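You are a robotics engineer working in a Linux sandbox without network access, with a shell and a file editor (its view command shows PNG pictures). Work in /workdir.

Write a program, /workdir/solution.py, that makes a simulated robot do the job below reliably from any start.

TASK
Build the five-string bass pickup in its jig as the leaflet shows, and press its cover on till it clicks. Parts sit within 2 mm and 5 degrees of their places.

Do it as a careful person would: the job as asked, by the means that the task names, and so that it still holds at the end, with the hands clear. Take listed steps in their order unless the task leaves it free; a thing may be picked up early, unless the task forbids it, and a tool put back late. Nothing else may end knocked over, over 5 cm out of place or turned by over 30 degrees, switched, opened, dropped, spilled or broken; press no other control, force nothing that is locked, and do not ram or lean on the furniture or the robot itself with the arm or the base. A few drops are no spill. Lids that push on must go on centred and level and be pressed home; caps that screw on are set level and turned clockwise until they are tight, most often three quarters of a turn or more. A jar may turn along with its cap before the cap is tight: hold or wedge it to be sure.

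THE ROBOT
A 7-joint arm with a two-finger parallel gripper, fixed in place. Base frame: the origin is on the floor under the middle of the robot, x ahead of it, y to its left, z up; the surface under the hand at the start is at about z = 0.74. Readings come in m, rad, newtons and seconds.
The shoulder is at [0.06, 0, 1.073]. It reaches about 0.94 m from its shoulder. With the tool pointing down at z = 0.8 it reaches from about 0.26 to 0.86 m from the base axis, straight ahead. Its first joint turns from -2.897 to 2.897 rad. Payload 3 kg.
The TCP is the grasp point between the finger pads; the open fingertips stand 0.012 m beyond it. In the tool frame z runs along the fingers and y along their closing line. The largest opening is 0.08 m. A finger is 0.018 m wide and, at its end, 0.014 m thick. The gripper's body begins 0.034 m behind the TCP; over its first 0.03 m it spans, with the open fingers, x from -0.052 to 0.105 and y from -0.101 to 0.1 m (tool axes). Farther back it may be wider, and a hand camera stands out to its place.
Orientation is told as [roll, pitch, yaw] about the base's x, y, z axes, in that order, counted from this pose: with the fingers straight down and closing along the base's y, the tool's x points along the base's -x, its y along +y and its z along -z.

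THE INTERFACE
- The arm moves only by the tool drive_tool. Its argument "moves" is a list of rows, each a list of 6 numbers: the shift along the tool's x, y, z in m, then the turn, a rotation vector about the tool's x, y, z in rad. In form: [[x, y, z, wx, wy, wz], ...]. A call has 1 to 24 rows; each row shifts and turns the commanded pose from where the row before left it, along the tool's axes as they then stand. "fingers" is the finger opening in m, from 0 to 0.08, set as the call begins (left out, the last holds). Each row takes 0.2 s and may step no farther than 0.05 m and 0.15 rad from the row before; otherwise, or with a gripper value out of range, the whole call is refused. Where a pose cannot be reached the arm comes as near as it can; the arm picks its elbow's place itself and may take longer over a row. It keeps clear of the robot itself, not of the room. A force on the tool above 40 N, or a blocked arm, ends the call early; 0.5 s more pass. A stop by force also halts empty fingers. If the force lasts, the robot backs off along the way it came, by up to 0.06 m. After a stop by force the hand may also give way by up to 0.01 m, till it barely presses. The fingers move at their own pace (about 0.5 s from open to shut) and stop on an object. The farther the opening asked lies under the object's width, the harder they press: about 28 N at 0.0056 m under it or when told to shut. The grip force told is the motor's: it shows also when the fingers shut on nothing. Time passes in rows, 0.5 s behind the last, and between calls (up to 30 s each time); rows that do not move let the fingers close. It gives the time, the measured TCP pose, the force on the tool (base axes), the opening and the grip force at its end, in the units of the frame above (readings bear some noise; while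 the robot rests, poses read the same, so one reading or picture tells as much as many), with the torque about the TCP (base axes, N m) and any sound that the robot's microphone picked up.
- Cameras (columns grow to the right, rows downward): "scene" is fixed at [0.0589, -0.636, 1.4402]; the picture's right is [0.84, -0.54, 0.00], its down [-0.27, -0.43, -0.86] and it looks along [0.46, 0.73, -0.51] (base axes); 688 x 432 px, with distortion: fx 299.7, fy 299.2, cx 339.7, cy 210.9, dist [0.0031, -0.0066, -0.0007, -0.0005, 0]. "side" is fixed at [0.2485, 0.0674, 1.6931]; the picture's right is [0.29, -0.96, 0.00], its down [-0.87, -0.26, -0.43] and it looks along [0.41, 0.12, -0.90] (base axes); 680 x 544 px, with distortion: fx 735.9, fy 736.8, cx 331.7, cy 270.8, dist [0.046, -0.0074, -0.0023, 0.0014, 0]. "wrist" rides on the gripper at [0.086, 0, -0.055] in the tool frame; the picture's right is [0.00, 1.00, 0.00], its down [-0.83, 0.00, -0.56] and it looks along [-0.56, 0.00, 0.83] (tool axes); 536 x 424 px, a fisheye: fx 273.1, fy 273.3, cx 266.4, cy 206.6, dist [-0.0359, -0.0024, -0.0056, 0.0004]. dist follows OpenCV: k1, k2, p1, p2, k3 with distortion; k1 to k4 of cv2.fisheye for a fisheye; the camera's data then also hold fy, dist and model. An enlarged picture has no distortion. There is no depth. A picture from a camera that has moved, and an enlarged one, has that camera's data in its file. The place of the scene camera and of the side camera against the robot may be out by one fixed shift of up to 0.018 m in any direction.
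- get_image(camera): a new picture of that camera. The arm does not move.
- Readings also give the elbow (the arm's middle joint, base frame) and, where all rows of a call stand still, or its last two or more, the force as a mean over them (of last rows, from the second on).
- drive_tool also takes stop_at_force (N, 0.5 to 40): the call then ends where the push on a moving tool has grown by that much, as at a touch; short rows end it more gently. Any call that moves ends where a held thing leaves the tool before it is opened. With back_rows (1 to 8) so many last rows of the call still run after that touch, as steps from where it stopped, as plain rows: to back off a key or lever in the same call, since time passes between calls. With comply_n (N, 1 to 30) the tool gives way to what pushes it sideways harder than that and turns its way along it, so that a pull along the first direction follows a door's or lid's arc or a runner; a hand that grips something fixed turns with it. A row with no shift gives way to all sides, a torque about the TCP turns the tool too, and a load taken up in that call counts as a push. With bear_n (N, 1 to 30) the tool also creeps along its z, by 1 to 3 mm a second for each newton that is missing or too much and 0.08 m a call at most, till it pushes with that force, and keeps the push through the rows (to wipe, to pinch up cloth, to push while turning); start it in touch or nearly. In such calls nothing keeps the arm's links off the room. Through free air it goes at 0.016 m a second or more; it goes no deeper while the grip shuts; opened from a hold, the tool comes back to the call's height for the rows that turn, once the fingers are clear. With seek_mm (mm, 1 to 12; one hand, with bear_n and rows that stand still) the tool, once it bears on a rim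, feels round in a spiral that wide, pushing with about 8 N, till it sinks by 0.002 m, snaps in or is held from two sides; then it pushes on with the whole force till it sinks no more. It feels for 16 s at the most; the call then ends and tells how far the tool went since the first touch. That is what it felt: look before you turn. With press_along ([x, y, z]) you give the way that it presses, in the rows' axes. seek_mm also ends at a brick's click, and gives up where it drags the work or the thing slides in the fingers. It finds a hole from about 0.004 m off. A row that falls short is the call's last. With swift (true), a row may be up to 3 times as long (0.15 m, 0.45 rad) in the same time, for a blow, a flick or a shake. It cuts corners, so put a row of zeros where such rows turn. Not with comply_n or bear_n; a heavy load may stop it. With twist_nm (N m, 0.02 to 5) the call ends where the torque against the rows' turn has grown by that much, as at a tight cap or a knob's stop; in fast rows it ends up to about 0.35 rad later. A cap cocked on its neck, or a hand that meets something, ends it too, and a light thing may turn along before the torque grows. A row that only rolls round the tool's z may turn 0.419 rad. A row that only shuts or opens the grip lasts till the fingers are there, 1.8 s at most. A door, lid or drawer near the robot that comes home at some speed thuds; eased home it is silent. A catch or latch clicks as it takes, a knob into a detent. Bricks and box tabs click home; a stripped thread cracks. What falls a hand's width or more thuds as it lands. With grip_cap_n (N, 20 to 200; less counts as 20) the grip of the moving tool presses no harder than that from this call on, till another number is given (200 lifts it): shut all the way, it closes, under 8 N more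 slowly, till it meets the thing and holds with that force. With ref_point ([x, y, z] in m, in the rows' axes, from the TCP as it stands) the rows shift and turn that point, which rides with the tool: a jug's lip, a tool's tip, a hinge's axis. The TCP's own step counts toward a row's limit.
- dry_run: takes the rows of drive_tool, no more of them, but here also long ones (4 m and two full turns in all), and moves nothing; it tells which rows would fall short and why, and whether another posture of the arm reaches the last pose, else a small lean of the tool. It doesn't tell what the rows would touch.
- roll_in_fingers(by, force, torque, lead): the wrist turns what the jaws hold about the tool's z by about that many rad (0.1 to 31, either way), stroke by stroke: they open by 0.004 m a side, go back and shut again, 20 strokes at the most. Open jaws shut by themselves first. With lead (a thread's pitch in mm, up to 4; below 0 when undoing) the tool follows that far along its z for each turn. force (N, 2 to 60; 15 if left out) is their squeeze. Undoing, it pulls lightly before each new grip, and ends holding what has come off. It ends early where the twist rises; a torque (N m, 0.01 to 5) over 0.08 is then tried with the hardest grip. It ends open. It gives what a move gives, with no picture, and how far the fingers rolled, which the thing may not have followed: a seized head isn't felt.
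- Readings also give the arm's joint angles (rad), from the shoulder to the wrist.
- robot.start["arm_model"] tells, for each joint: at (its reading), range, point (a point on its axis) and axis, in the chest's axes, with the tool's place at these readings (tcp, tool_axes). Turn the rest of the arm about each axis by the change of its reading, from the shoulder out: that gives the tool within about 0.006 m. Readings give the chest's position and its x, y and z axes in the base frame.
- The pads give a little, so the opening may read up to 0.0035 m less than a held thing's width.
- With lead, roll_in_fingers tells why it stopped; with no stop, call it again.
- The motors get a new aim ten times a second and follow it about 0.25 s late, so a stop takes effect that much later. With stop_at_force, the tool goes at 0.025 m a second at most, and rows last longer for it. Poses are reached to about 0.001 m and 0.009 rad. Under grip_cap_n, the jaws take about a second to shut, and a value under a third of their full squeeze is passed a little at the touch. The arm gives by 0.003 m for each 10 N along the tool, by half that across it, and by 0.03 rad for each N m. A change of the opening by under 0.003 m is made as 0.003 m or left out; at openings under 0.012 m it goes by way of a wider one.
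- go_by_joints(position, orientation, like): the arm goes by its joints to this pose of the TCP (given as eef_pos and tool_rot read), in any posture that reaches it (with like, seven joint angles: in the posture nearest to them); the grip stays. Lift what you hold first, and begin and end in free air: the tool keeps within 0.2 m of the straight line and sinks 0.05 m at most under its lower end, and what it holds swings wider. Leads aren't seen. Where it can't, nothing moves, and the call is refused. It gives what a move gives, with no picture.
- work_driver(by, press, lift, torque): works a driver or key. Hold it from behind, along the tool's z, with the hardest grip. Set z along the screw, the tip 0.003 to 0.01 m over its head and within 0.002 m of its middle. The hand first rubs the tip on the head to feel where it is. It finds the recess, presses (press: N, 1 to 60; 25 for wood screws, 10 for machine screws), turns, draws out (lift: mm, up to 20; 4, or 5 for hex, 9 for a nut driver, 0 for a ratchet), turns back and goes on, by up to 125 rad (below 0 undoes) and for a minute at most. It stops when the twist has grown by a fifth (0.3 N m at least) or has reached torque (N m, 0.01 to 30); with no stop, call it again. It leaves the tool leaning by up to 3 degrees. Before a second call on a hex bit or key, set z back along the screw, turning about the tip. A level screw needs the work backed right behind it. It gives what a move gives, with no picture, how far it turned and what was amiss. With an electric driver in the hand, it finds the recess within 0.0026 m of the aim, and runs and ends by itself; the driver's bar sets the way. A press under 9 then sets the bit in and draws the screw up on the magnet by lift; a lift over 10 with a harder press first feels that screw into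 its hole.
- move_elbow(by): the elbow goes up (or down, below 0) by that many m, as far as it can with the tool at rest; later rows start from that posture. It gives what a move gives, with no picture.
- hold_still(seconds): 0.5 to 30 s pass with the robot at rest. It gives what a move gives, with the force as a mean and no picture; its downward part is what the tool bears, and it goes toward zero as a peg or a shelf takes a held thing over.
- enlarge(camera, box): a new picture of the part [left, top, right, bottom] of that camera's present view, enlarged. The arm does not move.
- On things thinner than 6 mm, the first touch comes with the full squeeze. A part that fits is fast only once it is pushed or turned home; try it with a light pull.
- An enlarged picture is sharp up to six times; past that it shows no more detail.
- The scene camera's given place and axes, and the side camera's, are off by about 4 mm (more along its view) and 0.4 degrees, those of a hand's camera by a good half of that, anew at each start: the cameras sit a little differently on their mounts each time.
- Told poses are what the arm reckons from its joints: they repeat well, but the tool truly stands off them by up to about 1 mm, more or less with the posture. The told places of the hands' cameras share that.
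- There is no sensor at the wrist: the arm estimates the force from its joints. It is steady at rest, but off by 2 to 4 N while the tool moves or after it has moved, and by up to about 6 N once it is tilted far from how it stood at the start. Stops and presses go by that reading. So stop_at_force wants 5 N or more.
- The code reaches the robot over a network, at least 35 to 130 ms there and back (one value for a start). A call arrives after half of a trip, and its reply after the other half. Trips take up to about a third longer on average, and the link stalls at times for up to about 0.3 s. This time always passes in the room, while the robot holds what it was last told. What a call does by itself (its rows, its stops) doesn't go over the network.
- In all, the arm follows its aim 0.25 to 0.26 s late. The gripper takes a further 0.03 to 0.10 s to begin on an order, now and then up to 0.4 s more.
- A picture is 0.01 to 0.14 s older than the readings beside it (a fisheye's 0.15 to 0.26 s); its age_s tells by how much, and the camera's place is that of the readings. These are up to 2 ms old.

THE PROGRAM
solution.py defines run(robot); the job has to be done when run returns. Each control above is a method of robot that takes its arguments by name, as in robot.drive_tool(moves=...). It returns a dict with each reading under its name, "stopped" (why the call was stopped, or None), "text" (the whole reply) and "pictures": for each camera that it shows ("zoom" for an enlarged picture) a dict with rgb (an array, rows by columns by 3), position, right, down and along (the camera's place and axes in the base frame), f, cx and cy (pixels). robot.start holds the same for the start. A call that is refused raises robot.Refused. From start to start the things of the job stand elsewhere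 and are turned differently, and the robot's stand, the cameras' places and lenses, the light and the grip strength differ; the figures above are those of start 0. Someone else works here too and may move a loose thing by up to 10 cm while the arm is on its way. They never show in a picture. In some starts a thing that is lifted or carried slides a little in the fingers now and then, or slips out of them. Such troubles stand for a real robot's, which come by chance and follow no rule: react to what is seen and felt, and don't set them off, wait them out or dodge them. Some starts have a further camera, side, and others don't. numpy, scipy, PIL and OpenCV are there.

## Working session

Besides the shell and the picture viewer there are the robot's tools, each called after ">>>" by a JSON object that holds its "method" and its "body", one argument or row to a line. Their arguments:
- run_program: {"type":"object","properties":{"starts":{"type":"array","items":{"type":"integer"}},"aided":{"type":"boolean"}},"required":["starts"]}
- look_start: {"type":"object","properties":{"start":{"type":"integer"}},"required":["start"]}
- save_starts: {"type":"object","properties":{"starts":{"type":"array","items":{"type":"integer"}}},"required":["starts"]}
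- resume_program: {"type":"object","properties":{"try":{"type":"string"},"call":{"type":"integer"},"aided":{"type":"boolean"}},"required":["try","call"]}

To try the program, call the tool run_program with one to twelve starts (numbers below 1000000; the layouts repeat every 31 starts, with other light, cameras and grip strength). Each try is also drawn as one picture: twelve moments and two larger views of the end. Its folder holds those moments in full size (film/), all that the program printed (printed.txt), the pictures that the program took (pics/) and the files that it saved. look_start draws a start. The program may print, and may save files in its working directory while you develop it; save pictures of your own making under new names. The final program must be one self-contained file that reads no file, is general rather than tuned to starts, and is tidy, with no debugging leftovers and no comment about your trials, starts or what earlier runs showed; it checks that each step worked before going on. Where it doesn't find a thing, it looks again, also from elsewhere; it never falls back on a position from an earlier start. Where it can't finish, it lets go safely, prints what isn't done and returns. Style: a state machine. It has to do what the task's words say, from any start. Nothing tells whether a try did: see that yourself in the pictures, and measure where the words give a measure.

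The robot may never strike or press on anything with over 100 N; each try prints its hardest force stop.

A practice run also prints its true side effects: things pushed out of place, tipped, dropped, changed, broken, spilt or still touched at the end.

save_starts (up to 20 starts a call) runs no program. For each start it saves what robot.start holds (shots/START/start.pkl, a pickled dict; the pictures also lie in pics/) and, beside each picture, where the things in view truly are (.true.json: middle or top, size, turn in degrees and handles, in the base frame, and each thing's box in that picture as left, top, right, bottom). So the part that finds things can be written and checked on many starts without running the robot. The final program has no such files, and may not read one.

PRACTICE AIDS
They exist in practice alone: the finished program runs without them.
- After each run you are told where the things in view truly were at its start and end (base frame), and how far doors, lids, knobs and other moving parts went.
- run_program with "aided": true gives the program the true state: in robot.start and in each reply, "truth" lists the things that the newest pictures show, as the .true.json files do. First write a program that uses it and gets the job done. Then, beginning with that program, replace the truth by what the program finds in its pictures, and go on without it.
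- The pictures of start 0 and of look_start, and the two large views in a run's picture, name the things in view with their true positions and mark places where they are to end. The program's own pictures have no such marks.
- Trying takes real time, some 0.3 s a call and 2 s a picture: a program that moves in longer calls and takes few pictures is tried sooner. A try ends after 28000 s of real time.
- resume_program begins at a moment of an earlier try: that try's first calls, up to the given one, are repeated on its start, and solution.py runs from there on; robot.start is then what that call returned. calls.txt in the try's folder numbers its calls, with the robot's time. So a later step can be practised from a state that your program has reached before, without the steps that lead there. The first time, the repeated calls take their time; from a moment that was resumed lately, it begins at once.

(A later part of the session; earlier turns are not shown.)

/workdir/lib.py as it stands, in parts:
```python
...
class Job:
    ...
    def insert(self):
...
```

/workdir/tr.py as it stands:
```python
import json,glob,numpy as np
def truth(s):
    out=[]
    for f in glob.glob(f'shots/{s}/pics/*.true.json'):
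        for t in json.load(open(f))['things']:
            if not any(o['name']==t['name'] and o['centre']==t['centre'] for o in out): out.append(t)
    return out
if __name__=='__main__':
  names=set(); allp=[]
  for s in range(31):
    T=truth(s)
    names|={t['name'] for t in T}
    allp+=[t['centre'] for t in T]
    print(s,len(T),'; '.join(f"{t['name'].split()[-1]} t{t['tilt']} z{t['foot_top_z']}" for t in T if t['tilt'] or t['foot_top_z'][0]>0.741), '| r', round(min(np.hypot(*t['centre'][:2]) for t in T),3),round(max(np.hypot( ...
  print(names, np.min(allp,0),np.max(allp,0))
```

>>> {"method": "run_program", "body": {
  "starts": [94,95,102,114,118,120]
}}

```text
start 94: the program ran to its end; ended at 1016 s after 620 calls; force stops 0; side effects: none; picture: runs/020_start94/film.png
truly, at the start (base frame, m): brass baseplate middle [0.424, 0.335, 0.748], turned 128.0 degrees; bar magnet middle [0.47, 0.244, 0.743], turned 52.0 degrees; pickup coil middle [0.432, 0.494, 0.749], turned -135.0 degrees; bar magnet middle [0.658, 0.509, 0.743], turned -32.0 degrees; pickup coil middle [0.564, 0.631, 0.746], turned -41.0 degrees; steel pole middle [0.669, 0.356, 0.748], turned 26.0 degrees; steel pole middle [0.726, 0.407, 0.748], turned -33.0 degrees; steel pole middle [0.829, 0.244, 0.748], turned -70.0 degrees; steel pole middle [0.757, -0.012, 0.748], turned -2.0 degrees; steel pole middle [0.674, 0.439, 0.748], turned 135.0 degrees; steel pole middle [0.801, 0.028, 0.748], turned -166.0 degrees; steel pole middle [0.651, 0.404, 0.748], turned 12.0 degrees; steel pole middle [0.588, 0.464, 0.748], turned -162.0 degrees; steel pole middle [0.686, 0.32, 0.748], turned -163.0 degrees; steel pole middle [0.816, 0.088, 0.748], turned 92.0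 degrees; pickup cover middle [0.796, 0.336, 0.75], turned -59.0 degrees
truly, at the end (base frame, m): brass baseplate middle [0.593, 0.324, 0.77], turned 135.0 degrees; bar magnet middle [0.601, 0.333, 0.767], turned 135.0 degrees; pickup coil middle [0.601, 0.332, 0.776], turned -45.0 degrees; bar magnet middle [0.585, 0.316, 0.767], turned -45.0 degrees; pickup coil middle [0.585, 0.316, 0.776], turned -45.0 degrees; steel pole middle [0.576, 0.357, 0.778], turned 26.0 degrees; steel pole middle [0.56, 0.341, 0.778], turned -15.0 degrees; steel pole middle [0.572, 0.329, 0.778], turned -10.0 degrees; steel pole middle [0.609, 0.291, 0.778], turned 24.0 degrees; steel pole middle [0.626, 0.308, 0.778], turned 165.0 degrees; steel pole middle [0.597, 0.304, 0.778], turned -145.0 degrees; steel pole middle [0.601, 0.333, 0.778], turned 44.0 degrees; steel pole middle [0.613, 0.32, 0.778], turned -135.0 degrees; steel pole middle [0.589, 0.345, 0.778], turned -89.0 degrees; steel pole middle [0.584, 0.316, 0.778], turned 137.0 degrees; pickup cover middle [0.593, 0.324, 0.774], turned -45.0 degrees
drag(magnet) drag(coil) drag(cover) press(cover) calls 621 clock 1016 clicks 1
The pickup is built and its cover is pressed home.

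start 95: the program ran to its end; ended at 1285 s after 761 calls; force stops 0; side effects: none; picture: runs/020_start95/film.png
truly, at the start (base frame, m): brass baseplate middle [0.366, 0.522, 0.762], turned -174.0 degrees; bar magnet middle [0.082, 0.759, 0.743], turned -70.0 degrees; pickup coil middle [0.218, 0.695, 0.75], turned -135.0 degrees; bar magnet middle [0.221, 0.56, 0.743], turned 134.0 degrees; pickup coil middle [0.316, 0.829, 0.761], turned 135.0 degrees; steel pole middle [0.429, 0.656, 0.748], turned 115.0 degrees; steel pole middle [0.492, 0.589, 0.748], turned 54.0 degrees; steel pole middle [0.193, 0.542, 0.748], turned 129.0 degrees; steel pole middle [0.542, 0.369, 0.748], turned -9.0 degrees; steel pole middle [0.516, 0.528, 0.748], turned 111.0 degrees; steel pole middle [0.397, 0.702, 0.748], turned -11.0 degrees; steel pole middle [0.259, 0.691, 0.748], turned -54.0 degrees; steel pole middle [0.572, 0.55, 0.748], turned 176.0 degrees; steel pole middle [0.551, 0.491, 0.748], turned 4.0 degrees; steel pole middle [0.335, 0.43, 0.748], turned -166.0 degrees; pickup cover middle [0.274, 0.367, 0.75], turned -98.0 degrees
truly, at the end (base frame, m): brass baseplate middle [0.31, 0.606, 0.77], turned 135.0 degrees; bar magnet middle [0.302, 0.598, 0.767], turned -45.0 degrees; pickup coil middle [0.318, 0.614, 0.776], turned -45.0 degrees; bar magnet middle [0.318, 0.614, 0.767], turned 135.0 degrees; pickup coil middle [0.301, 0.598, 0.776], turned 135.0 degrees; steel pole middle [0.306, 0.627, 0.778], turned 130.0 degrees; steel pole middle [0.277, 0.623, 0.778], turned 38.0 degrees; steel pole middle [0.33, 0.602, 0.778], turned 113.0 degrees; steel pole middle [0.326, 0.574, 0.778], turned 8.0 degrees; steel pole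 middle [0.289, 0.611, 0.778], turned 106.0 degrees; steel pole middle [0.318, 0.615, 0.778], turned -13.0 degrees; steel pole middle [0.294, 0.639, 0.778], turned -54.0 degrees; steel pole middle [0.314, 0.586, 0.778], turned 173.0 degrees; steel pole middle [0.302, 0.598, 0.778], turned 6.0 degrees; steel pole middle [0.343, 0.59, 0.778], turned -167.0 degrees; pickup cover middle [0.31, 0.606, 0.774], turned -45.0 degrees
drag(coil) press(cover) press(cover) T[check c555] a cover does not sit in its place
T[insert c606] the seat for the cover does not show
set_down(cover) T[insert c631] the seat for the cover does not show
set_down(cover) T[insert c656] the seat for the cover does not show
set_down(cover) T[insert c682] the seat for the cover does not show
set_down(cover) T[insert c708] the seat for the cover does not show
set_down(cover) T[insert c733] the seat for the cover does not show
set_down(cover) T[insert c758] the seat for the cover does not show
calls 762 clock 1285 clicks 1
Not done. Not fitted: 1 x cover
Last trouble: the seat for the cover does not show

start 102: the program ran to its end; ended at 1291 s after 798 calls; force stops 0; side effects: none; picture: runs/020_start102/film.png
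truly, at the start (base frame, m): brass baseplate middle [0.127, 0.537, 0.748], turned 105.0 degrees; bar magnet middle [0.302, 0.457, 0.743], turned 146.0 degrees; pickup coil middle [0.39, 0.42, 0.751], turned 132.0 degrees; bar magnet middle [0.596, 0.476, 0.743], turned 74.0 degrees; pickup coil middle [0.384, 0.787, 0.746], turned -91.0 degrees; steel pole middle [0.326, 0.377, 0.748], turned -141.0 degrees; steel pole middle [0.441, 0.25, 0.748], turned 102.0 degrees; steel pole middle [0.681, 0.249, 0.748], turned -41.0 degrees; steel pole middle [0.424, 0.33, 0.748], turned 133.0 degrees; steel pole middle [0.547, 0.495, 0.748], turned 177.0 degrees; steel pole middle [0.467, 0.331, 0.748], turned 4.0 degrees; steel pole middle [0.577, 0.563, 0.748], turned 104.0 degrees; steel pole middle [0.497, 0.233, 0.748], turned 164.0 degrees; steel pole middle [0.547, 0.418, 0.748], turned 110.0 degrees; steel pole middle [0.462, 0.557, 0.748], turned -125.0 degrees; pickup cover middle [0.707, 0.412, 0.75], turned 35.0 degrees
truly, at the end (base frame, m): brass baseplate middle [0.451, 0.465, 0.77], turned 135.0 degrees; bar magnet middle [0.443, 0.457, 0.767], turned 135.0 degrees; pickup coil middle [0.443, 0.457, 0.776], turned 135.0 degrees; bar magnet middle [0.459, 0.474, 0.767], turned 135.0 degrees; pickup coil middle [0.46, 0.473, 0.776], turned -45.0 degrees; steel pole middle [0.431, 0.469, 0.778], turned -164.0 degrees; steel pole middle [0.443, 0.457, 0.778], turned 119.0 degrees; steel pole middle [0.467, 0.432, 0.778], turned -12.0 degrees; steel pole middle [0.484, 0.449, 0.778], turned 126.0 degrees; steel pole middle [0.447, 0.486, 0.778], turned -169.0 degrees; steel pole middle [0.472, 0.461, 0.778], turned 33.0 degrees; steel pole middle [0.418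, 0.482, 0.778], turned 102.0 degrees; steel pole middle [0.455, 0.445, 0.778], turned 168.0 degrees; steel pole middle [0.459, 0.473, 0.778], turned 119.0 degrees; steel pole middle [0.435, 0.498, 0.778], turned -97.0 degrees; pickup cover middle [0.451, 0.465, 0.774], turned 135.0 degrees
tip(coil) tip(coil) tip(coil) press(cover) press(cover) T[check c631] a cover does not sit in its place
press(cover) press(cover) T[check c723] a cover does not sit in its place
press(cover) calls 799 clock 1291 clicks 0
The pickup is built and its cover is pressed home.

start 114: the program ran to its end; ended at 1184 s after 717 calls; force stops 0; side effects: none; picture: runs/020_start114/film.png
truly, at the start (base frame, m): brass baseplate middle [0.539, -0.054, 0.76], turned -67.0 degrees; bar magnet middle [0.496, -0.207, 0.743], turned -143.0 degrees; pickup coil middle [0.666, 0.065, 0.746], turned 173.0 degrees; bar magnet middle [0.687, -0.068, 0.743], turned -5.0 degrees; pickup coil middle [0.784, 0.033, 0.751], turned 126.0 degrees; steel pole middle [0.643, -0.303, 0.748], turned 167.0 degrees; steel pole middle [0.409, -0.213, 0.748], turned 56.0 degrees; steel pole middle [0.684, -0.47, 0.748], turned 27.0 degrees; steel pole middle [0.457, -0.136, 0.748], turned 62.0 degrees; steel pole middle [0.475, -0.541, 0.748], turned -12.0 degrees; steel pole middle [0.555, -0.516, 0.748], turned -156.0 degrees; steel pole middle [0.742, -0.421, 0.748], turned -46.0 degrees; steel pole middle [0.67, -0.391, 0.748], turned 114.0 degrees; steel pole middle [0.67, -0.328, 0.748], turned -97.0 degrees; steel pole middle [0.679, -0.277, 0.748], turned -144.0 degrees; pickup cover middle [0.744, -0.132, 0.75], turned -149.0 degrees
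truly, at the end (base frame, m): brass baseplate middle [0.598, -0.19, 0.77], turned -90.0 degrees; bar magnet middle [0.61, -0.19, 0.767], turned -90.0 degrees; pickup coil middle [0.61, -0.19, 0.776], turned -90.0 degrees; bar magnet middle [0.587, -0.189, 0.767], turned 90.0 degrees; pickup coil middle [0.587, -0.19, 0.776], turned 90.0 degrees; steel pole middle [0.61, -0.173, 0.778], turned -148.0 degrees; steel pole middle [0.61, -0.225, 0.778], turned 99.0 degrees; steel pole middle [0.587, -0.19, 0.778], turned 56.0 degrees; steel pole middle [0.61, -0.19, 0.778], turned 92.0 degrees; steel pole middle [0.587, -0.225, 0.778], turned 6.0 degrees; steel pole middle [0.587, -0.208, 0.778], turned -111.0 degrees; steel pole middle [0.587, -0.172, 0.778], turned -1.0 degrees; steel pole middle [0.587, -0.155, 0.778], turned 130.0 degrees; steel pole middle [0.61, -0.208, 0.778], turned -33.0 degrees; steel pole middle [0.61, -0.155, 0.778], turned -137.0 degrees; pickup cover middle [0.598, -0.19, 0.774], turned -90.0 degrees
drag(magnet) set_down(coil) tip(coil) tip(coil) tip(coil) tip(coil) press(cover) calls 718 clock 1184 clicks 1
The pickup is built and its cover is pressed home.

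start 118: the program ran to its end; ended at 1833 s after 1088 calls; force stops 0; side effects: none; picture: runs/020_start118/film.png
truly, at the start (base frame, m): brass baseplate middle [0.624, 0.053, 0.757], turned 0.0 degrees; bar magnet middle [0.778, -0.024, 0.746], turned 94.0 degrees; pickup coil middle [0.685, -0.064, 0.746], turned -169.0 degrees; bar magnet middle [0.543, -0.188, 0.755], turned -139.0 degrees; pickup coil middle [0.683, -0.229, 0.754], turned -32.0 degrees; steel pole middle [0.52, -0.264, 0.748], turned -70.0 degrees; steel pole middle [0.643, -0.489, 0.748], turned 144.0 degrees; steel pole middle [0.398, -0.153, 0.748], turned 5.0 degrees; steel pole middle [0.539, -0.349, 0.756], turned 22.0 degrees; steel pole middle [0.448, -0.335, 0.748], turned 136.0 degrees; steel pole middle [0.443, -0.172, 0.748], turned 102.0 degrees; steel pole middle [0.48, -0.13, 0.748], turned 114.0 degrees; steel pole middle [0.697, -0.286, 0.748], turned 114.0 degrees; steel pole middle [0.688, -0.155, 0.748], turned -90.0 degrees; steel pole middle [0.555, -0.094, 0.748], turned 19.0 degrees; pickup cover middle [0.711, -0.387, 0.75], turned 88.0 degrees
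truly, at the end (base frame, m): brass baseplate middle [0.598, -0.19, 0.77], turned 90.0 degrees; bar magnet middle [0.587, -0.19, 0.767], turned 90.0 degrees; pickup coil middle [0.587, -0.19, 0.776], turned -90.0 degrees; bar magnet middle [0.61, -0.19, 0.767], turned -90.0 degrees; pickup coil middle [0.61, -0.19, 0.776], turned 90.0 degrees; steel pole middle [0.61, -0.19, 0.778], turned -23.0 degrees; steel pole middle [0.587, -0.225, 0.778], turned -165.0 degrees; steel pole middle [0.587, -0.19, 0.778], turned 35.0 degrees; steel pole middle [0.587, -0.172, 0.778], turned 55.0 degrees; steel pole middle [0.586, -0.208, 0.778], turned -174.0 degrees; steel pole middle [0.586, -0.155, 0.778], turned 118.0 degrees; steel pole middle [0.609, -0.208, 0.778], turned 160.0 degrees; steel pole middle [0.609, -0.225, 0.778], turned 161.0 degrees; steel pole middle [0.61, -0.155, 0.778], turned -89.0 degrees; steel pole middle [0.609, -0.173, 0.778], turned 22.0 degrees; pickup cover middle [0.598, -0.19, 0.774], turned 90.0 degrees
set_down(magnet) drag(plate) drag(plate) drag(plate) drag(plate) drag(plate) drag(plate) set_down(magnet) tip(magnet) T[pick c483] the magnet has been moved
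press(cover) press(cover) T[check c906] a cover does not sit in its place
T[insert c958] the seat for the cover does not show
set_down(cover) T[insert c984] the seat for the cover does not show
set_down(cover) T[insert c1009] the seat for the cover does not show
set_down(cover) T[insert c1034] the seat for the cover does not show
set_down(cover) T[insert c1060] the seat for the cover does not show
set_down(cover) T[insert c1085] the seat for the cover does not show
calls 1089 clock 1833 clicks 1
Not done. Not fitted: 1 x cover
Last trouble: the seat for the cover does not show

start 120: the program ran to its end; ended at 1167 s after 644 calls; force stops 0; side effects: none; picture: runs/020_start120/film.png
truly, at the start (base frame, m): brass baseplate middle [0.61, 0.038, 0.748], turned -3.0 degrees; bar magnet middle [0.548, -0.118, 0.752], turned -150.0 degrees; pickup coil middle [0.75, -0.069, 0.761], turned 106.0 degrees; bar magnet middle [0.54, -0.248, 0.754], turned -31.0 degrees; pickup coil middle [0.577, -0.063, 0.756], turned 179.0 degrees; steel pole middle [0.668, -0.419, 0.748], turned -128.0 degrees; steel pole middle [0.664, -0.271, 0.748], turned 4.0 degrees; steel pole middle [0.668, -0.52, 0.748], turned 31.0 degrees; steel pole middle [0.686, -0.167, 0.748], turned 97.0 degrees; steel pole middle [0.463, -0.371, 0.748], turned 111.0 degrees; steel pole middle [0.505, -0.194, 0.748], turned -125.0 degrees; steel pole middle [0.601, -0.41, 0.756], turned -129.0 degrees; steel pole middle [0.422, -0.316, 0.748], turned -169.0 degrees; steel pole middle [0.492, -0.299, 0.748], turned 24.0 degrees; steel pole middle [0.645, -0.372, 0.748], turned 152.0 degrees; pickup cover middle [0.733, -0.273, 0.75], turned 87.0 degrees
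truly, at the end (base frame, m): brass baseplate middle [0.598, -0.239, 0.77], turned 90.0 degrees; bar magnet middle [0.61, -0.239, 0.767], turned -90.0 degrees; pickup coil middle [0.61, -0.239, 0.776], turned 90.0 degrees; bar magnet middle [0.587, -0.24, 0.767], turned 90.0 degrees; pickup coil middle [0.328, 0.07, 0.751], turned -114.0 degrees; steel pole middle [0.668, -0.419, 0.748], turned -128.0 degrees; steel pole middle [0.664, -0.271, 0.748], turned 4.0 degrees; steel pole middle [0.668, -0.52, 0.748], turned 31.0 degrees; steel pole middle [0.686, -0.167, 0.748], turned 97.0 degrees; steel pole middle [0.463, -0.371, 0.748], turned 111.0 degrees; steel pole middle [0.505, -0.194, 0.748], turned -125.0 degrees; steel pole middle [0.601, -0.41, 0.756], turned -129.0 degrees; steel pole middle [0.422, -0.316, 0.748], turned -169.0 degrees; steel pole middle [0.492, -0.299, 0.748], turned 24.0 degrees; steel pole middle [0.645, -0.372, 0.748], turned 152.0 degrees; pickup cover middle [0.733, -0.273, 0.75], turned 87.0 degrees
set_down(magnet) set_down(coil) set_down(coil) T[set_down c132] stopped in row 4: the held thing left the tool; the commanded pose is 
tip(coil) tip(coil) tip(coil) tip(coil) tip(coil) tip(coil) tip(coil) T[survey c589] stopped in row 1: the arm was blocked (arm near the robot's body); the
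tip(coil) EXC survey Refused('row 1 steps farther than a row can; nothing moved')
EXC survey Refused('row 1 steps farther than a row can; nothing moved')
EXC survey Refused('row 1 steps farther than a row can; nothing moved')
EXC survey Refused('row 1 steps farther than a row can; nothing moved')
EXC survey Refused('row 1 steps farther than a row can; nothing moved')
EXC survey Refused('row 1 steps farther than a row can; nothing moved')
calls 639 clock 1167 clicks 0
Not done. Not fitted: 1 x coil, 10 x pole, 1 x cover
Last trouble: row 1 steps farther than a row can; nothing moved
```

```bash
cd /workdir; for s in 94 95 102 114 118; do echo "--- $s"; grep -v "^    [a-z]* \[" runs/020_start$s/log.txt | sed -n '/^== insert .* cover/,$p' | grep "feel\|heard\|let go\|fit cover v\[[0-9]*, \|TROUBLE\|== press" | head -14 | cut -c1-130; done
```

```text
--- 94
      feel 6 True left [-0.5   0.   -3.66] F [0.8 4.  2.4]
      let go at [-0.37 -0.52  0.63] [-0.04 -0.03 -0.12]
== press call601 t976 cover
      feel 6 True left [-0.3   0.35 -5.29] F [0.5 1.9 0.3]
      feel 15 True left [ -0.6    0.15 -15.19] F [1.  2.1 1.8]
      feel 22 True left [ -0.6    0.05 -15.19] F [0.3 2.6 3. ]
      EXTRA {'heard': 'snap'} [-0.7, 2.2, 5.9] [594.1 325.3 797.6]
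      feel 30 True left [ -0.9   -0.45 -13.99] F [-0.7  2.2  5.9]
      fit cover v[151, 152] [-0.19  0.53 -0.89] [0.49 0.06 0.11] 0.78
--- 95
      feel 6 True left [-0.1  -0.3  -3.95] F [-0.7 -1.   2.5]
      let go at [ 0.4  -0.15  0.96] [-0.12 -0.16  0.05]
== press call523 t860 cover
      feel 6 True left [ 1.01 -0.04 -4.7 ] F [ 0.  -1.   0.2]
      feel 15 True left [  0.61  -0.84 -14.6 ] F [-0.4 -1.5  1.3]
      feel 22 True left [  0.11  -0.74 -14.6 ] F [-0.8 -1.7  3. ]
      EXTRA {'heard': 'snap'} [-5.2, -10.1, 27.7] [309.2 607.6 796.8]
      feel 30 False left [  0.01  -0.94 -13.2 ] F [ -5.2 -10.1  27.7]
      fit cover v[120, 121] [ 0.24  0.28 -1.19] [-0.51  0.06  0.02] 0.76
== press call540 t896 cover
      feel 6 True left [-0.09 -0.44 -3.3 ] F [ 0.5 -1.1  0.4]
      feel 15 True left [ -0.19  -0.44 -13.3 ] F [ 0.3 -1.3  0.9]
      fit cover v[122, 123] [ 0.17  0.54 -1.11] [ 1.11  0.02 -0.  ] 0.73
   TROUBLE a cover does not sit in its place
--- 102
      feel 6 True left [ -0.2  -0.6 -19.8] F [ 0.6  0.9 -0.6]
      feel 6 True left [ 0.3   0.1  -3.81] F [-0.3  0.2  1.6]
      let go at [0.37 0.3  0.81] [ 0.19 -0.24  0.03]
== press call599 t938 cover
      feel 6 True left [-0.4   0.22 -5.18] F [ 0.5 -0.2  1.3]
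      feel 15 True left [ -0.3    0.22 -15.18] F [ 0.1 -1.3  1.3]
      feel 22 True left [ -0.2    0.22 -15.18] F [-0.2 -1.5  1.9]
      EXTRA {'heard': 'snap'} [-2.0, -2.3, 4.2] [452.4 465.3 797.1]
      feel 30 True left [ -0.9    0.02 -13.88] F [-2.  -2.3  4.2]
      fit cover v[151, 152] [ 0.2   0.49 -0.89] [ 0.92 -0.16  0.07] 0.81
== press call616 t974 cover
      feel 6 True left [-0.2   0.22 -3.98] F [ 0.9 -0.4  0.3]
      feel 15 True left [ -0.2    0.32 -13.88] F [ 1.  -0.4  0. ]
      fit cover v[153, 154] [ 0.23  0.48 -0.89] [ 0.91 -0.17  0.02] 0.82
--- 114
      feel 6 True left [ 0.1 -0.4 -3.4] F [-0.1 -0.7  2.4]
      let go at [ 0.57 -0.25  0.4 ] [-0.04  0.12  0.04]
== press call700 t1147 cover
      feel 6 True left [-0.18  0.45 -4.82] F [ 0.5 -0.1  0.6]
      feel 15 True left [ -0.28   0.55 -14.82] F [-0.1 -0.2  2.3]
      feel 22 True left [ -0.28   0.65 -14.82] F [-0.9  0.8  3.1]
      EXTRA {'heard': 'snap'} [-2.2, 1.7, 5.0] [ 598.4 -189.9  796.9]
      feel 30 True left [ -0.48   0.15 -13.72] F [-2.2  1.7  5. ]
      fit cover v[188, 189] [-0.5   0.49 -1.11] [0.28 0.02 0.21] 0.78
--- 118
      feel 6 True left [-0.3  -0.4  -3.65] F [ 0.8 -0.7  1.9]
      let go at [ 0.36 -0.4   0.65] [ 0.14 -0.02 -0.31]
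== press call874 t1458 cover
      feel 6 True left [-0.62 -0.17 -5.  ] F [ 0.3 -1.3  2.2]
      feel 15 True left [ -0.52  -0.17 -14.9 ] F [ 0.1 -1.   1.8]
      feel 22 True left [ -0.42  -0.07 -14.9 ] F [-0.2 -1.2  2.8]
      EXTRA {'heard': 'snap'} [0.8, -1.5, 4.6] [ 598.3 -189.3  796.8]
      feel 30 True left [ -0.62  -0.57 -13.8 ] F [ 0.8 -1.5  4.6]
      fit cover v[248, 249] [ 0.16  0.49 -1.16] [0.4  0.15 0.15] 0.75
== press call891 t1494 cover
      feel 6 True left [ 0.08 -0.07 -3.9 ] F [ 0.8 -1.1  1.9]
      feel 15 True left [ -0.02  -0.27 -13.9 ] F [ 1.  -0.5  1.7]
      fit cover v[250, 251] [ 0.19  0.5  -1.17] [0.41 0.14 0.2 ] 0.75
   TROUBLE a cover does not sit in its place
```

```bash
cd /workdir && grep -h "heard" runs/020*/log.txt runs/019*/log.txt | cut -c1-60 | sort | uniq -c | sort -rn | head; for s in 102 114 120; do echo "--- $s"; grep -A4 "^== tip\|^== set_down" runs/020_start$s/log.txt | grep -v "^--\|tray\|holder\|leaflet\|== survey" | head -20| cut -c1-130;  grep "coil .*toppled" runs/020_start$s/log.txt; done; python - <<'E'
import sys; sys.path.insert(0,'/workdir')
from tr import truth
for s in (9,19,21,25,27):
    for t in truth(s):
        if t['tilt'] or t['foot_top_z'][0]>0.741: print(s,t['name'],t['centre'],t['tilt'],t['foot_top_z'])
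E
```

```text
      1       EXTRA {'heard': 'snap'} [0.8, -1.5, 4.6] [ 598.3 -189.
      1       EXTRA {'heard': 'snap'} [-5.2, -10.1, 27.7] [309.2 607
      1       EXTRA {'heard': 'snap'} [-2.2, 1.7, 5.0] [ 598.4 -189.
      1       EXTRA {'heard': 'snap'} [-2.0, -2.3, 4.2] [452.4 465.3
      1       EXTRA {'heard': 'snap'} [-0.7, 2.2, 5.9] [594.1 325.3 
      1       EXTRA {'heard': 'snap', 'stops so far': '1, the hardes
--- 102
== tip call173 t278 coil
      fit coil v[47] [ 0.12 -0.1   0.01] [-0.01  0.01 -0.01] 0.73
      feel 6 False left [-0.29 -0.6   0.52] F [ 0.9 -0.7 -0.1]
== tip call216 t348 coil
      fit coil v[64] [-0.03 -0.2   0.12] [-0.01 -0.02 -0.  ] 0.73
      feel 6 False left [-0.61 -0.38 -0.07] F [ 0.5 -0.6  0.7]
== tip call259 t419 coil
      fit coil v[81] [-0.05  0.01 -0.03] [-0.01 -0.03 -0.  ] 0.73
      feel 6 False left [-0.54  0.16 -0.07] F [-1.2  0.4 -0.1]
    coil [391.62 419.99 750.64] 0.79 True toppled
    coil [376.19 406.26 751.64] 0.79 True toppled
    coil [364.83 396.69 751.31] 0.79 True toppled
--- 114
== set_down call227 t375 coil
      feel 6 True left [ -0.42  -0.32 -12.42] F [ 2.2 -1.3  1.1]
      let go at [-303.69 -106.8   -14.88] [ 29.2  110.49 110.42]
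      fingers 16.0 -> 15.6 z 772.6
== choose call233 t388 coil
== tip call241 t400 coil
      fit coil v[69] [-0.12 -0.58  0.01] [-0.01 -0.04 -0.  ] 0.67
      feel 6 False left [ 0.45  0.86 -0.59] F [ 1.4 -0.1  0.4]
== tip call284 t472 coil
      fit coil v[86] [-0.15 -0.16 -0.17] [ 0.01  0.09 -0.  ] 0.66
      feel 6 False left [ 0.24  0.17 -0.08] F [ 1.  -0.5  1.2]
== tip call327 t545 coil
      fit coil v[103] [-0.23 -0.24  0.18] [-0.01  0.02 -0.  ] 0.65
      feel 6 False left [ 0.04  0.34 -0.15] F [-0.1 -0.4  0.5]
== tip call370 t613 coil
      fit coil v[120] [-0.45 -0.07 -0.16] [ 0.01  0.09 -0.  ] 0.66
      feel 6 False left [ 0.7  -0.03 -0.48] F [1.2 0.8 1.7]
    coil [784.68  33.53 751.17] 0.67 True toppled
    coil [784.05  32.28 751.38] 0.66 True toppled
    coil [490.46 121.31 751.54] 0.69 True toppled
    coil [508.02 110.7  750.96] 0.63 True toppled
    coil [490.34 120.96 751.36] 0.69 True toppled
--- 120
== set_down call63 t98 magnet
      feel 6 True left [-0.02  0.81 -7.22] F [-0.4 -0.7  2.3]
      fingers 16.0 -> 15.8 z 752.8
== choose call69 t110 magnet
    PICK State.INSERT plate [610.02  39.17 748.95] 0.1s
== set_down call89 t203 coil
      feel 6 True left [-1.22  0.32 -7.32] F [-1.3 -1.1 -1.1]
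      fingers 26.0 -> 25.8 z 760.8
== choose call95 t214 coil
    PICK State.SET_DOWN coil [463.67   0.   746.78] 50.9s
== set_down call110 t299 coil
      feel 6 True left [-0.33 -0.48 -7.32] F [ 0.2 -1.7  0.4]
      fingers 26.0 -> 26.0 z 755.1
== choose call116 t311 coil
    PICK State.SET_DOWN coil [462.72   0.79 746.78] 47.1s
== set_down call131 t395 coil
      EXTRA {'stopped in row 4': 'the held thing left the tool; the commanded pose is now the measured one'} [-1.3, 0.6, 1.0] [462
   TROUBLE stopped in row 4: the held thing left the tool; the commanded pose is now the measured one
== recover call132 t396 coil
== tip call323 t695 coil
    coil [439.1   19.26 751.63] 0.68 True toppled
    coil [421.37  27.84 751.87] 0.66 True toppled
    coil [403.61  36.71 751.65] 0.69 True toppled
    coil [395.69  39.92 751.89] 0.71 True toppled
    coil [375.96  48.82 751.68] 0.69 True toppled
    coil [360.77  56.03 751.91] 0.72 True toppled
    coil [349.55  60.62 751.79] 0.70 True toppled
    coil [338.45  65.5  751.78] 0.78 True toppled
9 pickup coil [0.39, 0.42, 0.751] 90 [0.74, 0.762]
19 brass baseplate [0.485, 0.134, 0.76] 12 [0.74, 0.779]
19 pickup coil [0.489, 0.022, 0.751] 90 [0.74, 0.762]
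21 brass baseplate [0.539, -0.054, 0.76] 13 [0.74, 0.781]
21 pickup coil [0.784, 0.033, 0.751] 90 [0.74, 0.762]
25 brass baseplate [0.624, 0.053, 0.757] 21 [0.74, 0.774]
25 bar magnet [0.778, -0.024, 0.746] 90 [0.74, 0.752]
25 bar magnet [0.543, -0.188, 0.755] 20 [0.74, 0.769]
25 pickup coil [0.683, -0.229, 0.754] 10 [0.739, 0.768]
25 steel pole [0.539, -0.349, 0.756] 0 [0.748, 0.765]
27 bar magnet [0.548, -0.118, 0.752] 25 [0.74, 0.765]
27 pickup coil [0.75, -0.069, 0.761] 0 [0.755, 0.767]
27 bar magnet [0.54, -0.248, 0.754] 17 [0.74, 0.768]
27 pickup coil [0.577, -0.063, 0.756] 26 [0.746, 0.766]
27 steel pole [0.601, -0.411, 0.756] 0 [0.748, 0.765]
```

```bash
cd /workdir && sed -n '1,/^== survey call132/p' runs/020_start120/log.txt | grep -v "^    pole\|== choose" | cut -c1-130; echo; sed -n '/^== survey/,/^== tip/p' runs/020_start118/log.txt | grep -v "^    pole\|== choose\|^    tray\|^    holder\|^    leaf\|^    co\|^    mag" | grep -A3 "DRAG\|^    plate" | cut -c1-130 | head -60
```

```text
== locate call1 t0 
   jig [ 598.28 -239.16  740.78] rot [  0.     0.   -89.78] mount [ 0.72 -0.8  -2.42] [ 0.03 -0.01 -0.  ]
== survey call15 t20 
    tray [655.44 -63.58 748.61] 0.73 True 
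    holder [ 582.29 -411.12  747.34] 0.89 True 
    leaflet [ 908.44 -243.81  871.67] 1.00 False toppled
    plate [610.02  39.17 748.95] 0.81 True 
    cover [ 733.21 -271.28  751.17] 0.76 True 
    coil [751.85 -67.75 760.26] 0.82 False 
    coil [577.39 -61.51 756.79] 0.74 False 
    magnet [ 548.02 -116.98  753.67] 0.77 False 
    magnet [ 540.91 -246.13  754.15] 0.73 False 
    EXAMINE None magnet [ 540.91 -246.13  754.15] 0.0s
== examine call47 t56 magnet
      seen magnet v22 [-0.24 -1.13 -0.82] 0.74 False tilt 16.9
      seen magnet v23 [-0.54 -0.69  0.9 ] 0.70 False tilt 17.4
    PICK State.SET_DOWN magnet [ 540.36 -246.81  755.05] 0.1s
    held [ 0.  -0.  12.8] rot [  0.   0. 180.] open 26
== pick call55 t83 magnet
      fit magnet v[24] [-0.39  0.79 -1.52] [0.24 0.76 0.03] 0.82
      fit magnet v[22, 23, 24] [ 0.45 -0.37  0.5 ] [-0.06 -0.46  0.16] 0.46
      feel 6 False left [-0.14  0.12  0.13] F [-2.2 -1.3  1.2]
      fingers 0.0 -> 10.8 z 763.1
== set_down call63 t98 magnet
      feel 6 True left [-0.02  0.81 -7.22] F [-0.4 -0.7  2.3]
      fingers 16.0 -> 15.8 z 752.8
    PICK State.INSERT plate [610.02  39.17 748.95] 0.1s
    held [ 0.   0.  12.1] rot [  0.   0. 180.] open 65
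== examine call69 t110 plate
      seen plate v25 [ 0.18 -0.33 -0.99] 0.78 True tilt 0.0
    PICK State.SET_DOWN coil [577.39 -61.51 756.79] 56.1s
    held [-12.46   0.    26.59] rot [-0. 16. -0.] open 27
== examine call73 t116 coil
      seen coil v26 [-0.51 -0.4   0.73] 0.70 False tilt 25.8
      seen coil v27 [-0.56 -0.51  0.36] 0.68 False tilt 25.4
    PICK State.SET_DOWN coil [576.83 -62.02 757.16] 57.3s
    held [-24.   -0.   20.8] rot [0. 0. 0.] open 27
== pick call81 t158 coil
      fit coil v[28] [-0.5  -0.41 -0.01] [ 0.32  0.13 -0.06] 0.80
      fit coil v[26, 27, 28] [ 0.58 -0.2  -0.51] [-1.49 -0.22 -0.03] 0.69
      feel 6 False left [-0.08 -0.31  0.27] F [ 0.3 -0.5  0.4]
      fingers 0.0 -> 20.9 z 769.6
== set_down call89 t203 coil
      feel 6 True left [-1.22  0.32 -7.32] F [-1.3 -1.1 -1.1]
      fingers 26.0 -> 25.8 z 760.8
    PICK State.SET_DOWN coil [463.67   0.   746.78] 50.9s
    held [ 0.  0. 15.] rot [0. 0. 0.] open 36
== examine call95 t214 coil
      seen coil v29 [-0.26  0.42 -0.25] 0.86 True tilt 0.0
      seen coil v30 [-0.27  0.33 -0.5 ] 0.82 True tilt 0.0
    PICK State.SET_DOWN coil [463.4    0.33 746.28] 51.7s
    held [-0. -0. 15.] rot [0. 0. 0.] open 36
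== pick call103 t256 coil
      fit coil v[31] [-0.15 -0.27  0.46] [ 0.   -0.01  0.02] 0.83
      feel 6 False left [ 0.5  -0.47  0.14] F [-0.2  0.7 -0.1]
      fingers 0.0 -> 21.1 z 755.5
== set_down call110 t299 coil
      feel 6 True left [-0.33 -0.48 -7.32] F [ 0.2 -1.7  0.4]
      fingers 26.0 -> 26.0 z 755.1
    PICK State.SET_DOWN coil [462.72   0.79 746.78] 47.1s
    held [ 0.  0. 15.] rot [0. 0. 0.] open 36
== examine call116 t311 coil
      seen coil v32 [-0.11  0.25 -0.15] 0.81 True tilt 0.0
      seen coil v33 [ 0.11  0.35 -0.51] 0.77 True tilt 0.0
    PICK State.SET_DOWN coil [462.83   1.14 746.27] 45.3s
    held [ 0.  0. 15.] rot [0. 0. 0.] open 36
== pick call124 t354 coil
      fit coil v[34] [-0.35 -0.23  0.42] [-0.   -0.01 -0.02] 0.83
      feel 6 False left [-0.44  0.32 -0.81] F [ 0.3 -1.5  0.6]
      fingers 0.0 -> 21.1 z 756.4
== set_down call131 t395 coil
      EXTRA {'stopped in row 4': 'the held thing left the tool; the commanded pose is now the measured one'} [-1.3, 0.6, 1.0] [462
   TROUBLE stopped in row 4: the held thing left the tool; the commanded pose is now the measured one
== recover call132 t396 coil
== survey call132 t396 coil

    plate [623.62  52.48 755.8 ] 0.74 False 
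    EXAMINE None magnet [ 543.31 -188.51  754.42] 0.0s
== examine call47 t59 magnet
      seen magnet v22 [ 0.38  0.31 -1.17] 0.91 False tilt 19.1
--
    DRAG None plate [623.53  53.03 756.51] 1.1s
== drag call76 t128 plate
      fit plate v[27] [ 0.05  0.16 -0.14] [ 0.2   0.04 -0.02] 0.73
      fit plate v[25, 26, 27] [-0.03 -0.1   0.05] [-0.11 -0.01  0.02] 0.68
--
    plate [623.91  53.23 755.74] 0.73 False 
    EXAMINE None plate [623.91  53.23 755.74] 0.2s
== examine call115 t178 plate
      seen plate v43 [ 0.21  0.32 -0.02] 0.72 False tilt 21.4
--
    DRAG None plate [623.84  53.55 756.22] 1.1s
== drag call123 t208 plate
      fit plate v[45] [-0.18 -0.    0.  ] [0.26 0.11 0.01] 0.73
      fit plate v[43, 44, 45] [ 0.12  0.02 -0.02] [-0.07  0.02  0.05] 0.66
--
    plate [624.15  59.12 755.07] 0.76 False 
    EXAMINE None plate [624.15  59.12 755.07] 0.2s
== examine call162 t258 plate
      seen plate v61 [ 0.32  0.11 -0.18] 0.73 False tilt 18.3
--
    DRAG None plate [624.26  59.39 755.5 ] 1.0s
== drag call170 t288 plate
      fit plate v[63] [-0.11  0.23 -0.29] [0.11 0.01 0.04] 0.75
      fit plate v[61, 62, 63] [ 0.07 -0.17  0.12] [-0.03 -0.01 -0.02] 0.67
--
    plate [624.67  63.28 751.98] 0.76 False 
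    EXAMINE None plate [624.67  63.28 751.98] 0.2s
== examine call209 t338 plate
      seen plate v79 [ 0.16 -0.04 -1.24] 0.79 False tilt 8.7
--
    DRAG None plate [624.51  63.28 751.3 ] 0.9s
== drag call217 t368 plate
      fit plate v[81] [0.22 0.13 0.21] [-0.19  0.09  0.01] 0.70
      fit plate v[79, 80, 81] [-0.13 -0.15 -0.02] [-0.05 -0.07 -0.02] 0.68
--
    plate [625.1   71.33 751.07] 0.76 False 
    EXAMINE None plate [625.1   71.33 751.07] 0.2s
== examine call256 t417 plate
      seen plate v97 [ 0.29 -0.11 -1.1 ] 0.81 False tilt 7.1
--
    DRAG None plate [625.11  71.36 750.85] 1.0s
== drag call264 t448 plate
      fit plate v[99] [ 0.06 -0.18 -0.3 ] [-0.03 -0.02 -0.02] 0.67
      fit plate v[97, 98, 99] [-0.04  0.15  0.17] [0.05 0.01 0.02] 0.71
--
    plate [625.36  74.52 747.65] 0.76 True 
    EXAMINE None plate [625.36  74.52 747.65] 0.2s
== examine call303 t498 plate
      seen plate v115 [ 0.06  0.24 -0.24] 0.78 True tilt 0.0
    DRAG None plate [625.43  74.76 747.41] 0.8s
== drag call307 t521 plate
      fit plate v[116] [ 0.16 -0.32  0.26] [ 0.   -0.   -0.02] 0.71
      feel 6 True left [ 0.13  0.57 -5.89] F [ 0.4 -2.   1.7]
--
    plate [625.59 103.59 747.87] 0.78 True 
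```

```bash
cd /workdir && sed -n '/^== tip call58/,$p' runs/020_start120/log.txt | grep -v "^    [a-z]* \[\|== choose" | cut -c1-260 | head -50; sed -n '585,592p;632,640p' runs/020_start120/calls.txt | cut -c1-200; grep -h "^   jig" runs/02*/log.txt
```

```text
== tip call581 t1084 coil
      fit coil v[182] [-0.58 -0.28  0.28] [-0.01  0.08  0.  ] 0.66
      feel 6 False left [-0.22 -0.41  0.11] F [-0.9 -1.7  1. ]
== survey call588 t1096 coil
      EXTRA {'stopped in row 1': "the arm was blocked (arm near the robot's body); the commanded pose is now the measured one"} [-0.7, -1.2, -0.1] [345.2  61.  794.2]
   TROUBLE stopped in row 1: the arm was blocked (arm near the robot's body); the commanded pose is now the measured one
== recover call589 t1098 coil
== survey call589 t1098 coil
      EXTRA {'out of reach, approached as far as the arm can': 'row 2 (row 2: joint 4 at its end (1 is at the shoulder); short by 0.014 m and 0.0 rad)'} [-1.0, -1.8, 1.8] [346.8  61.9 807.1]
    EXAMINE None coil [338.45  65.5  751.78] 0.0s
== examine call621 t1131 coil
      seen coil v198 [-0.87  0.32 -0.17] 0.64 True tilt 90.0
    TIP None coil [337.58  65.82 751.61] 0.1s
== tip call625 t1149 coil
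      fit coil v[199] [-0.47 -0.25  0.03] [-0.01  0.09  0.  ] 0.69
      feel 6 False left [-0.36 -0.52 -0.06] F [-0.6 -1.7  1.4]
== survey call632 t1161 coil
      EXTRA {'out of reach, approached as far as the arm can': "row 1 (row 1: the arm would meet the robot's body; short by 0.01 m and 0.0 rad)"} [0.2, -1.9, 0.9] [332.8  67.2 796.1]
Traceback (most recent call last):
  File "solution.py", line 1808, in g
    try: r=f(self)
           ~^^^^^^
  File "solution.py", line 1495, in survey
    self.go(stand, 0.08)
    ~~~~~~~^^^^^^^^^^^^^
  File "solution.py", line 1417, in go
    self.arm.follow(way[4:], **options)
    ~~~~~~~~~~~~~~~^^^^^^^^^^^^^^^^^^^^
  File "solution.py", line 361, in follow
    self.read(self.robot.drive_tool(moves=rows[i:i + 24], **options))
              ~~~~~~~~~~~~~~~~~~~~~^^^^^^^^^^^^^^^^^^^^^^^^^^^^^^^^^
Refused: row 1 steps farther than a row can; nothing moved

== recover call633 t1162 coil
== survey call633 t1162 coil
      EXTRA {'out of reach, approached as far as the arm can': 'row 1 (row 1: joint 4 at its end (1 is at the shoulder); short by 0.023 m and 0.0 rad)'} [-0.6, -1.8, 1.4] [333.   67.1 797.6]
Traceback (most recent call last):
  File "solution.py", line 1808, in g
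    try: r=f(self)
           ~^^^^^^
  File "solution.py", line 1495, in survey
    self.go(stand, 0.08)
    ~~~~~~~^^^^^^^^^^^^^
  File "solution.py", line 1417, in go
    self.arm.follow(way[4:], **options)
585 1091.7 s drive_tool
586 1095.0 s drive_tool
587 1096.4 s drive_tool
588 1097.6 s drive_tool
589 1099.7 s drive_tool
590 1101.5 s drive_tool
591 1102.8 s drive_tool
592 1102.8 s enlarge
632 1162.1 s drive_tool
633 1162.9 s drive_tool
634 1163.7 s drive_tool
635 1164.5 s drive_tool
636 1165.3 s drive_tool
637 1166.1 s drive_tool
638 1166.9 s drive_tool
   jig [451.5  465.32 740.22] rot [  0.     0.   -45.13] mount [-1.29 -2.09  0.18] [-0.19 -0.13 -0.12]
   jig [ 597.92 -189.75  740.18] rot [  0.    0.  -89.9] mount [ 0.46  0.88 -2.85] [-0.06 -0.19  0.02]
   jig [ 597.68 -189.87  740.  ] rot [  0.    0.  -90.1] mount [1.05 0.71 5.33] [-0.15  0.04  0.06]
   jig [ 598.28 -239.16  740.78] rot [  0.     0.   -89.78] mount [ 0.72 -0.8  -2.42] [ 0.03 -0.01 -0.  ]
   jig [593.2  324.85 740.61] rot [  0.     0.   -44.94] mount [ 0.44 -0.17  0.47] [-0.4   0.23 -0.13]
   jig [309.21 606.66 740.6 ] rot [  0.     0.   -45.05] mount [-0.72  0.93 -0.11] [0.04 0.03 0.21]
```

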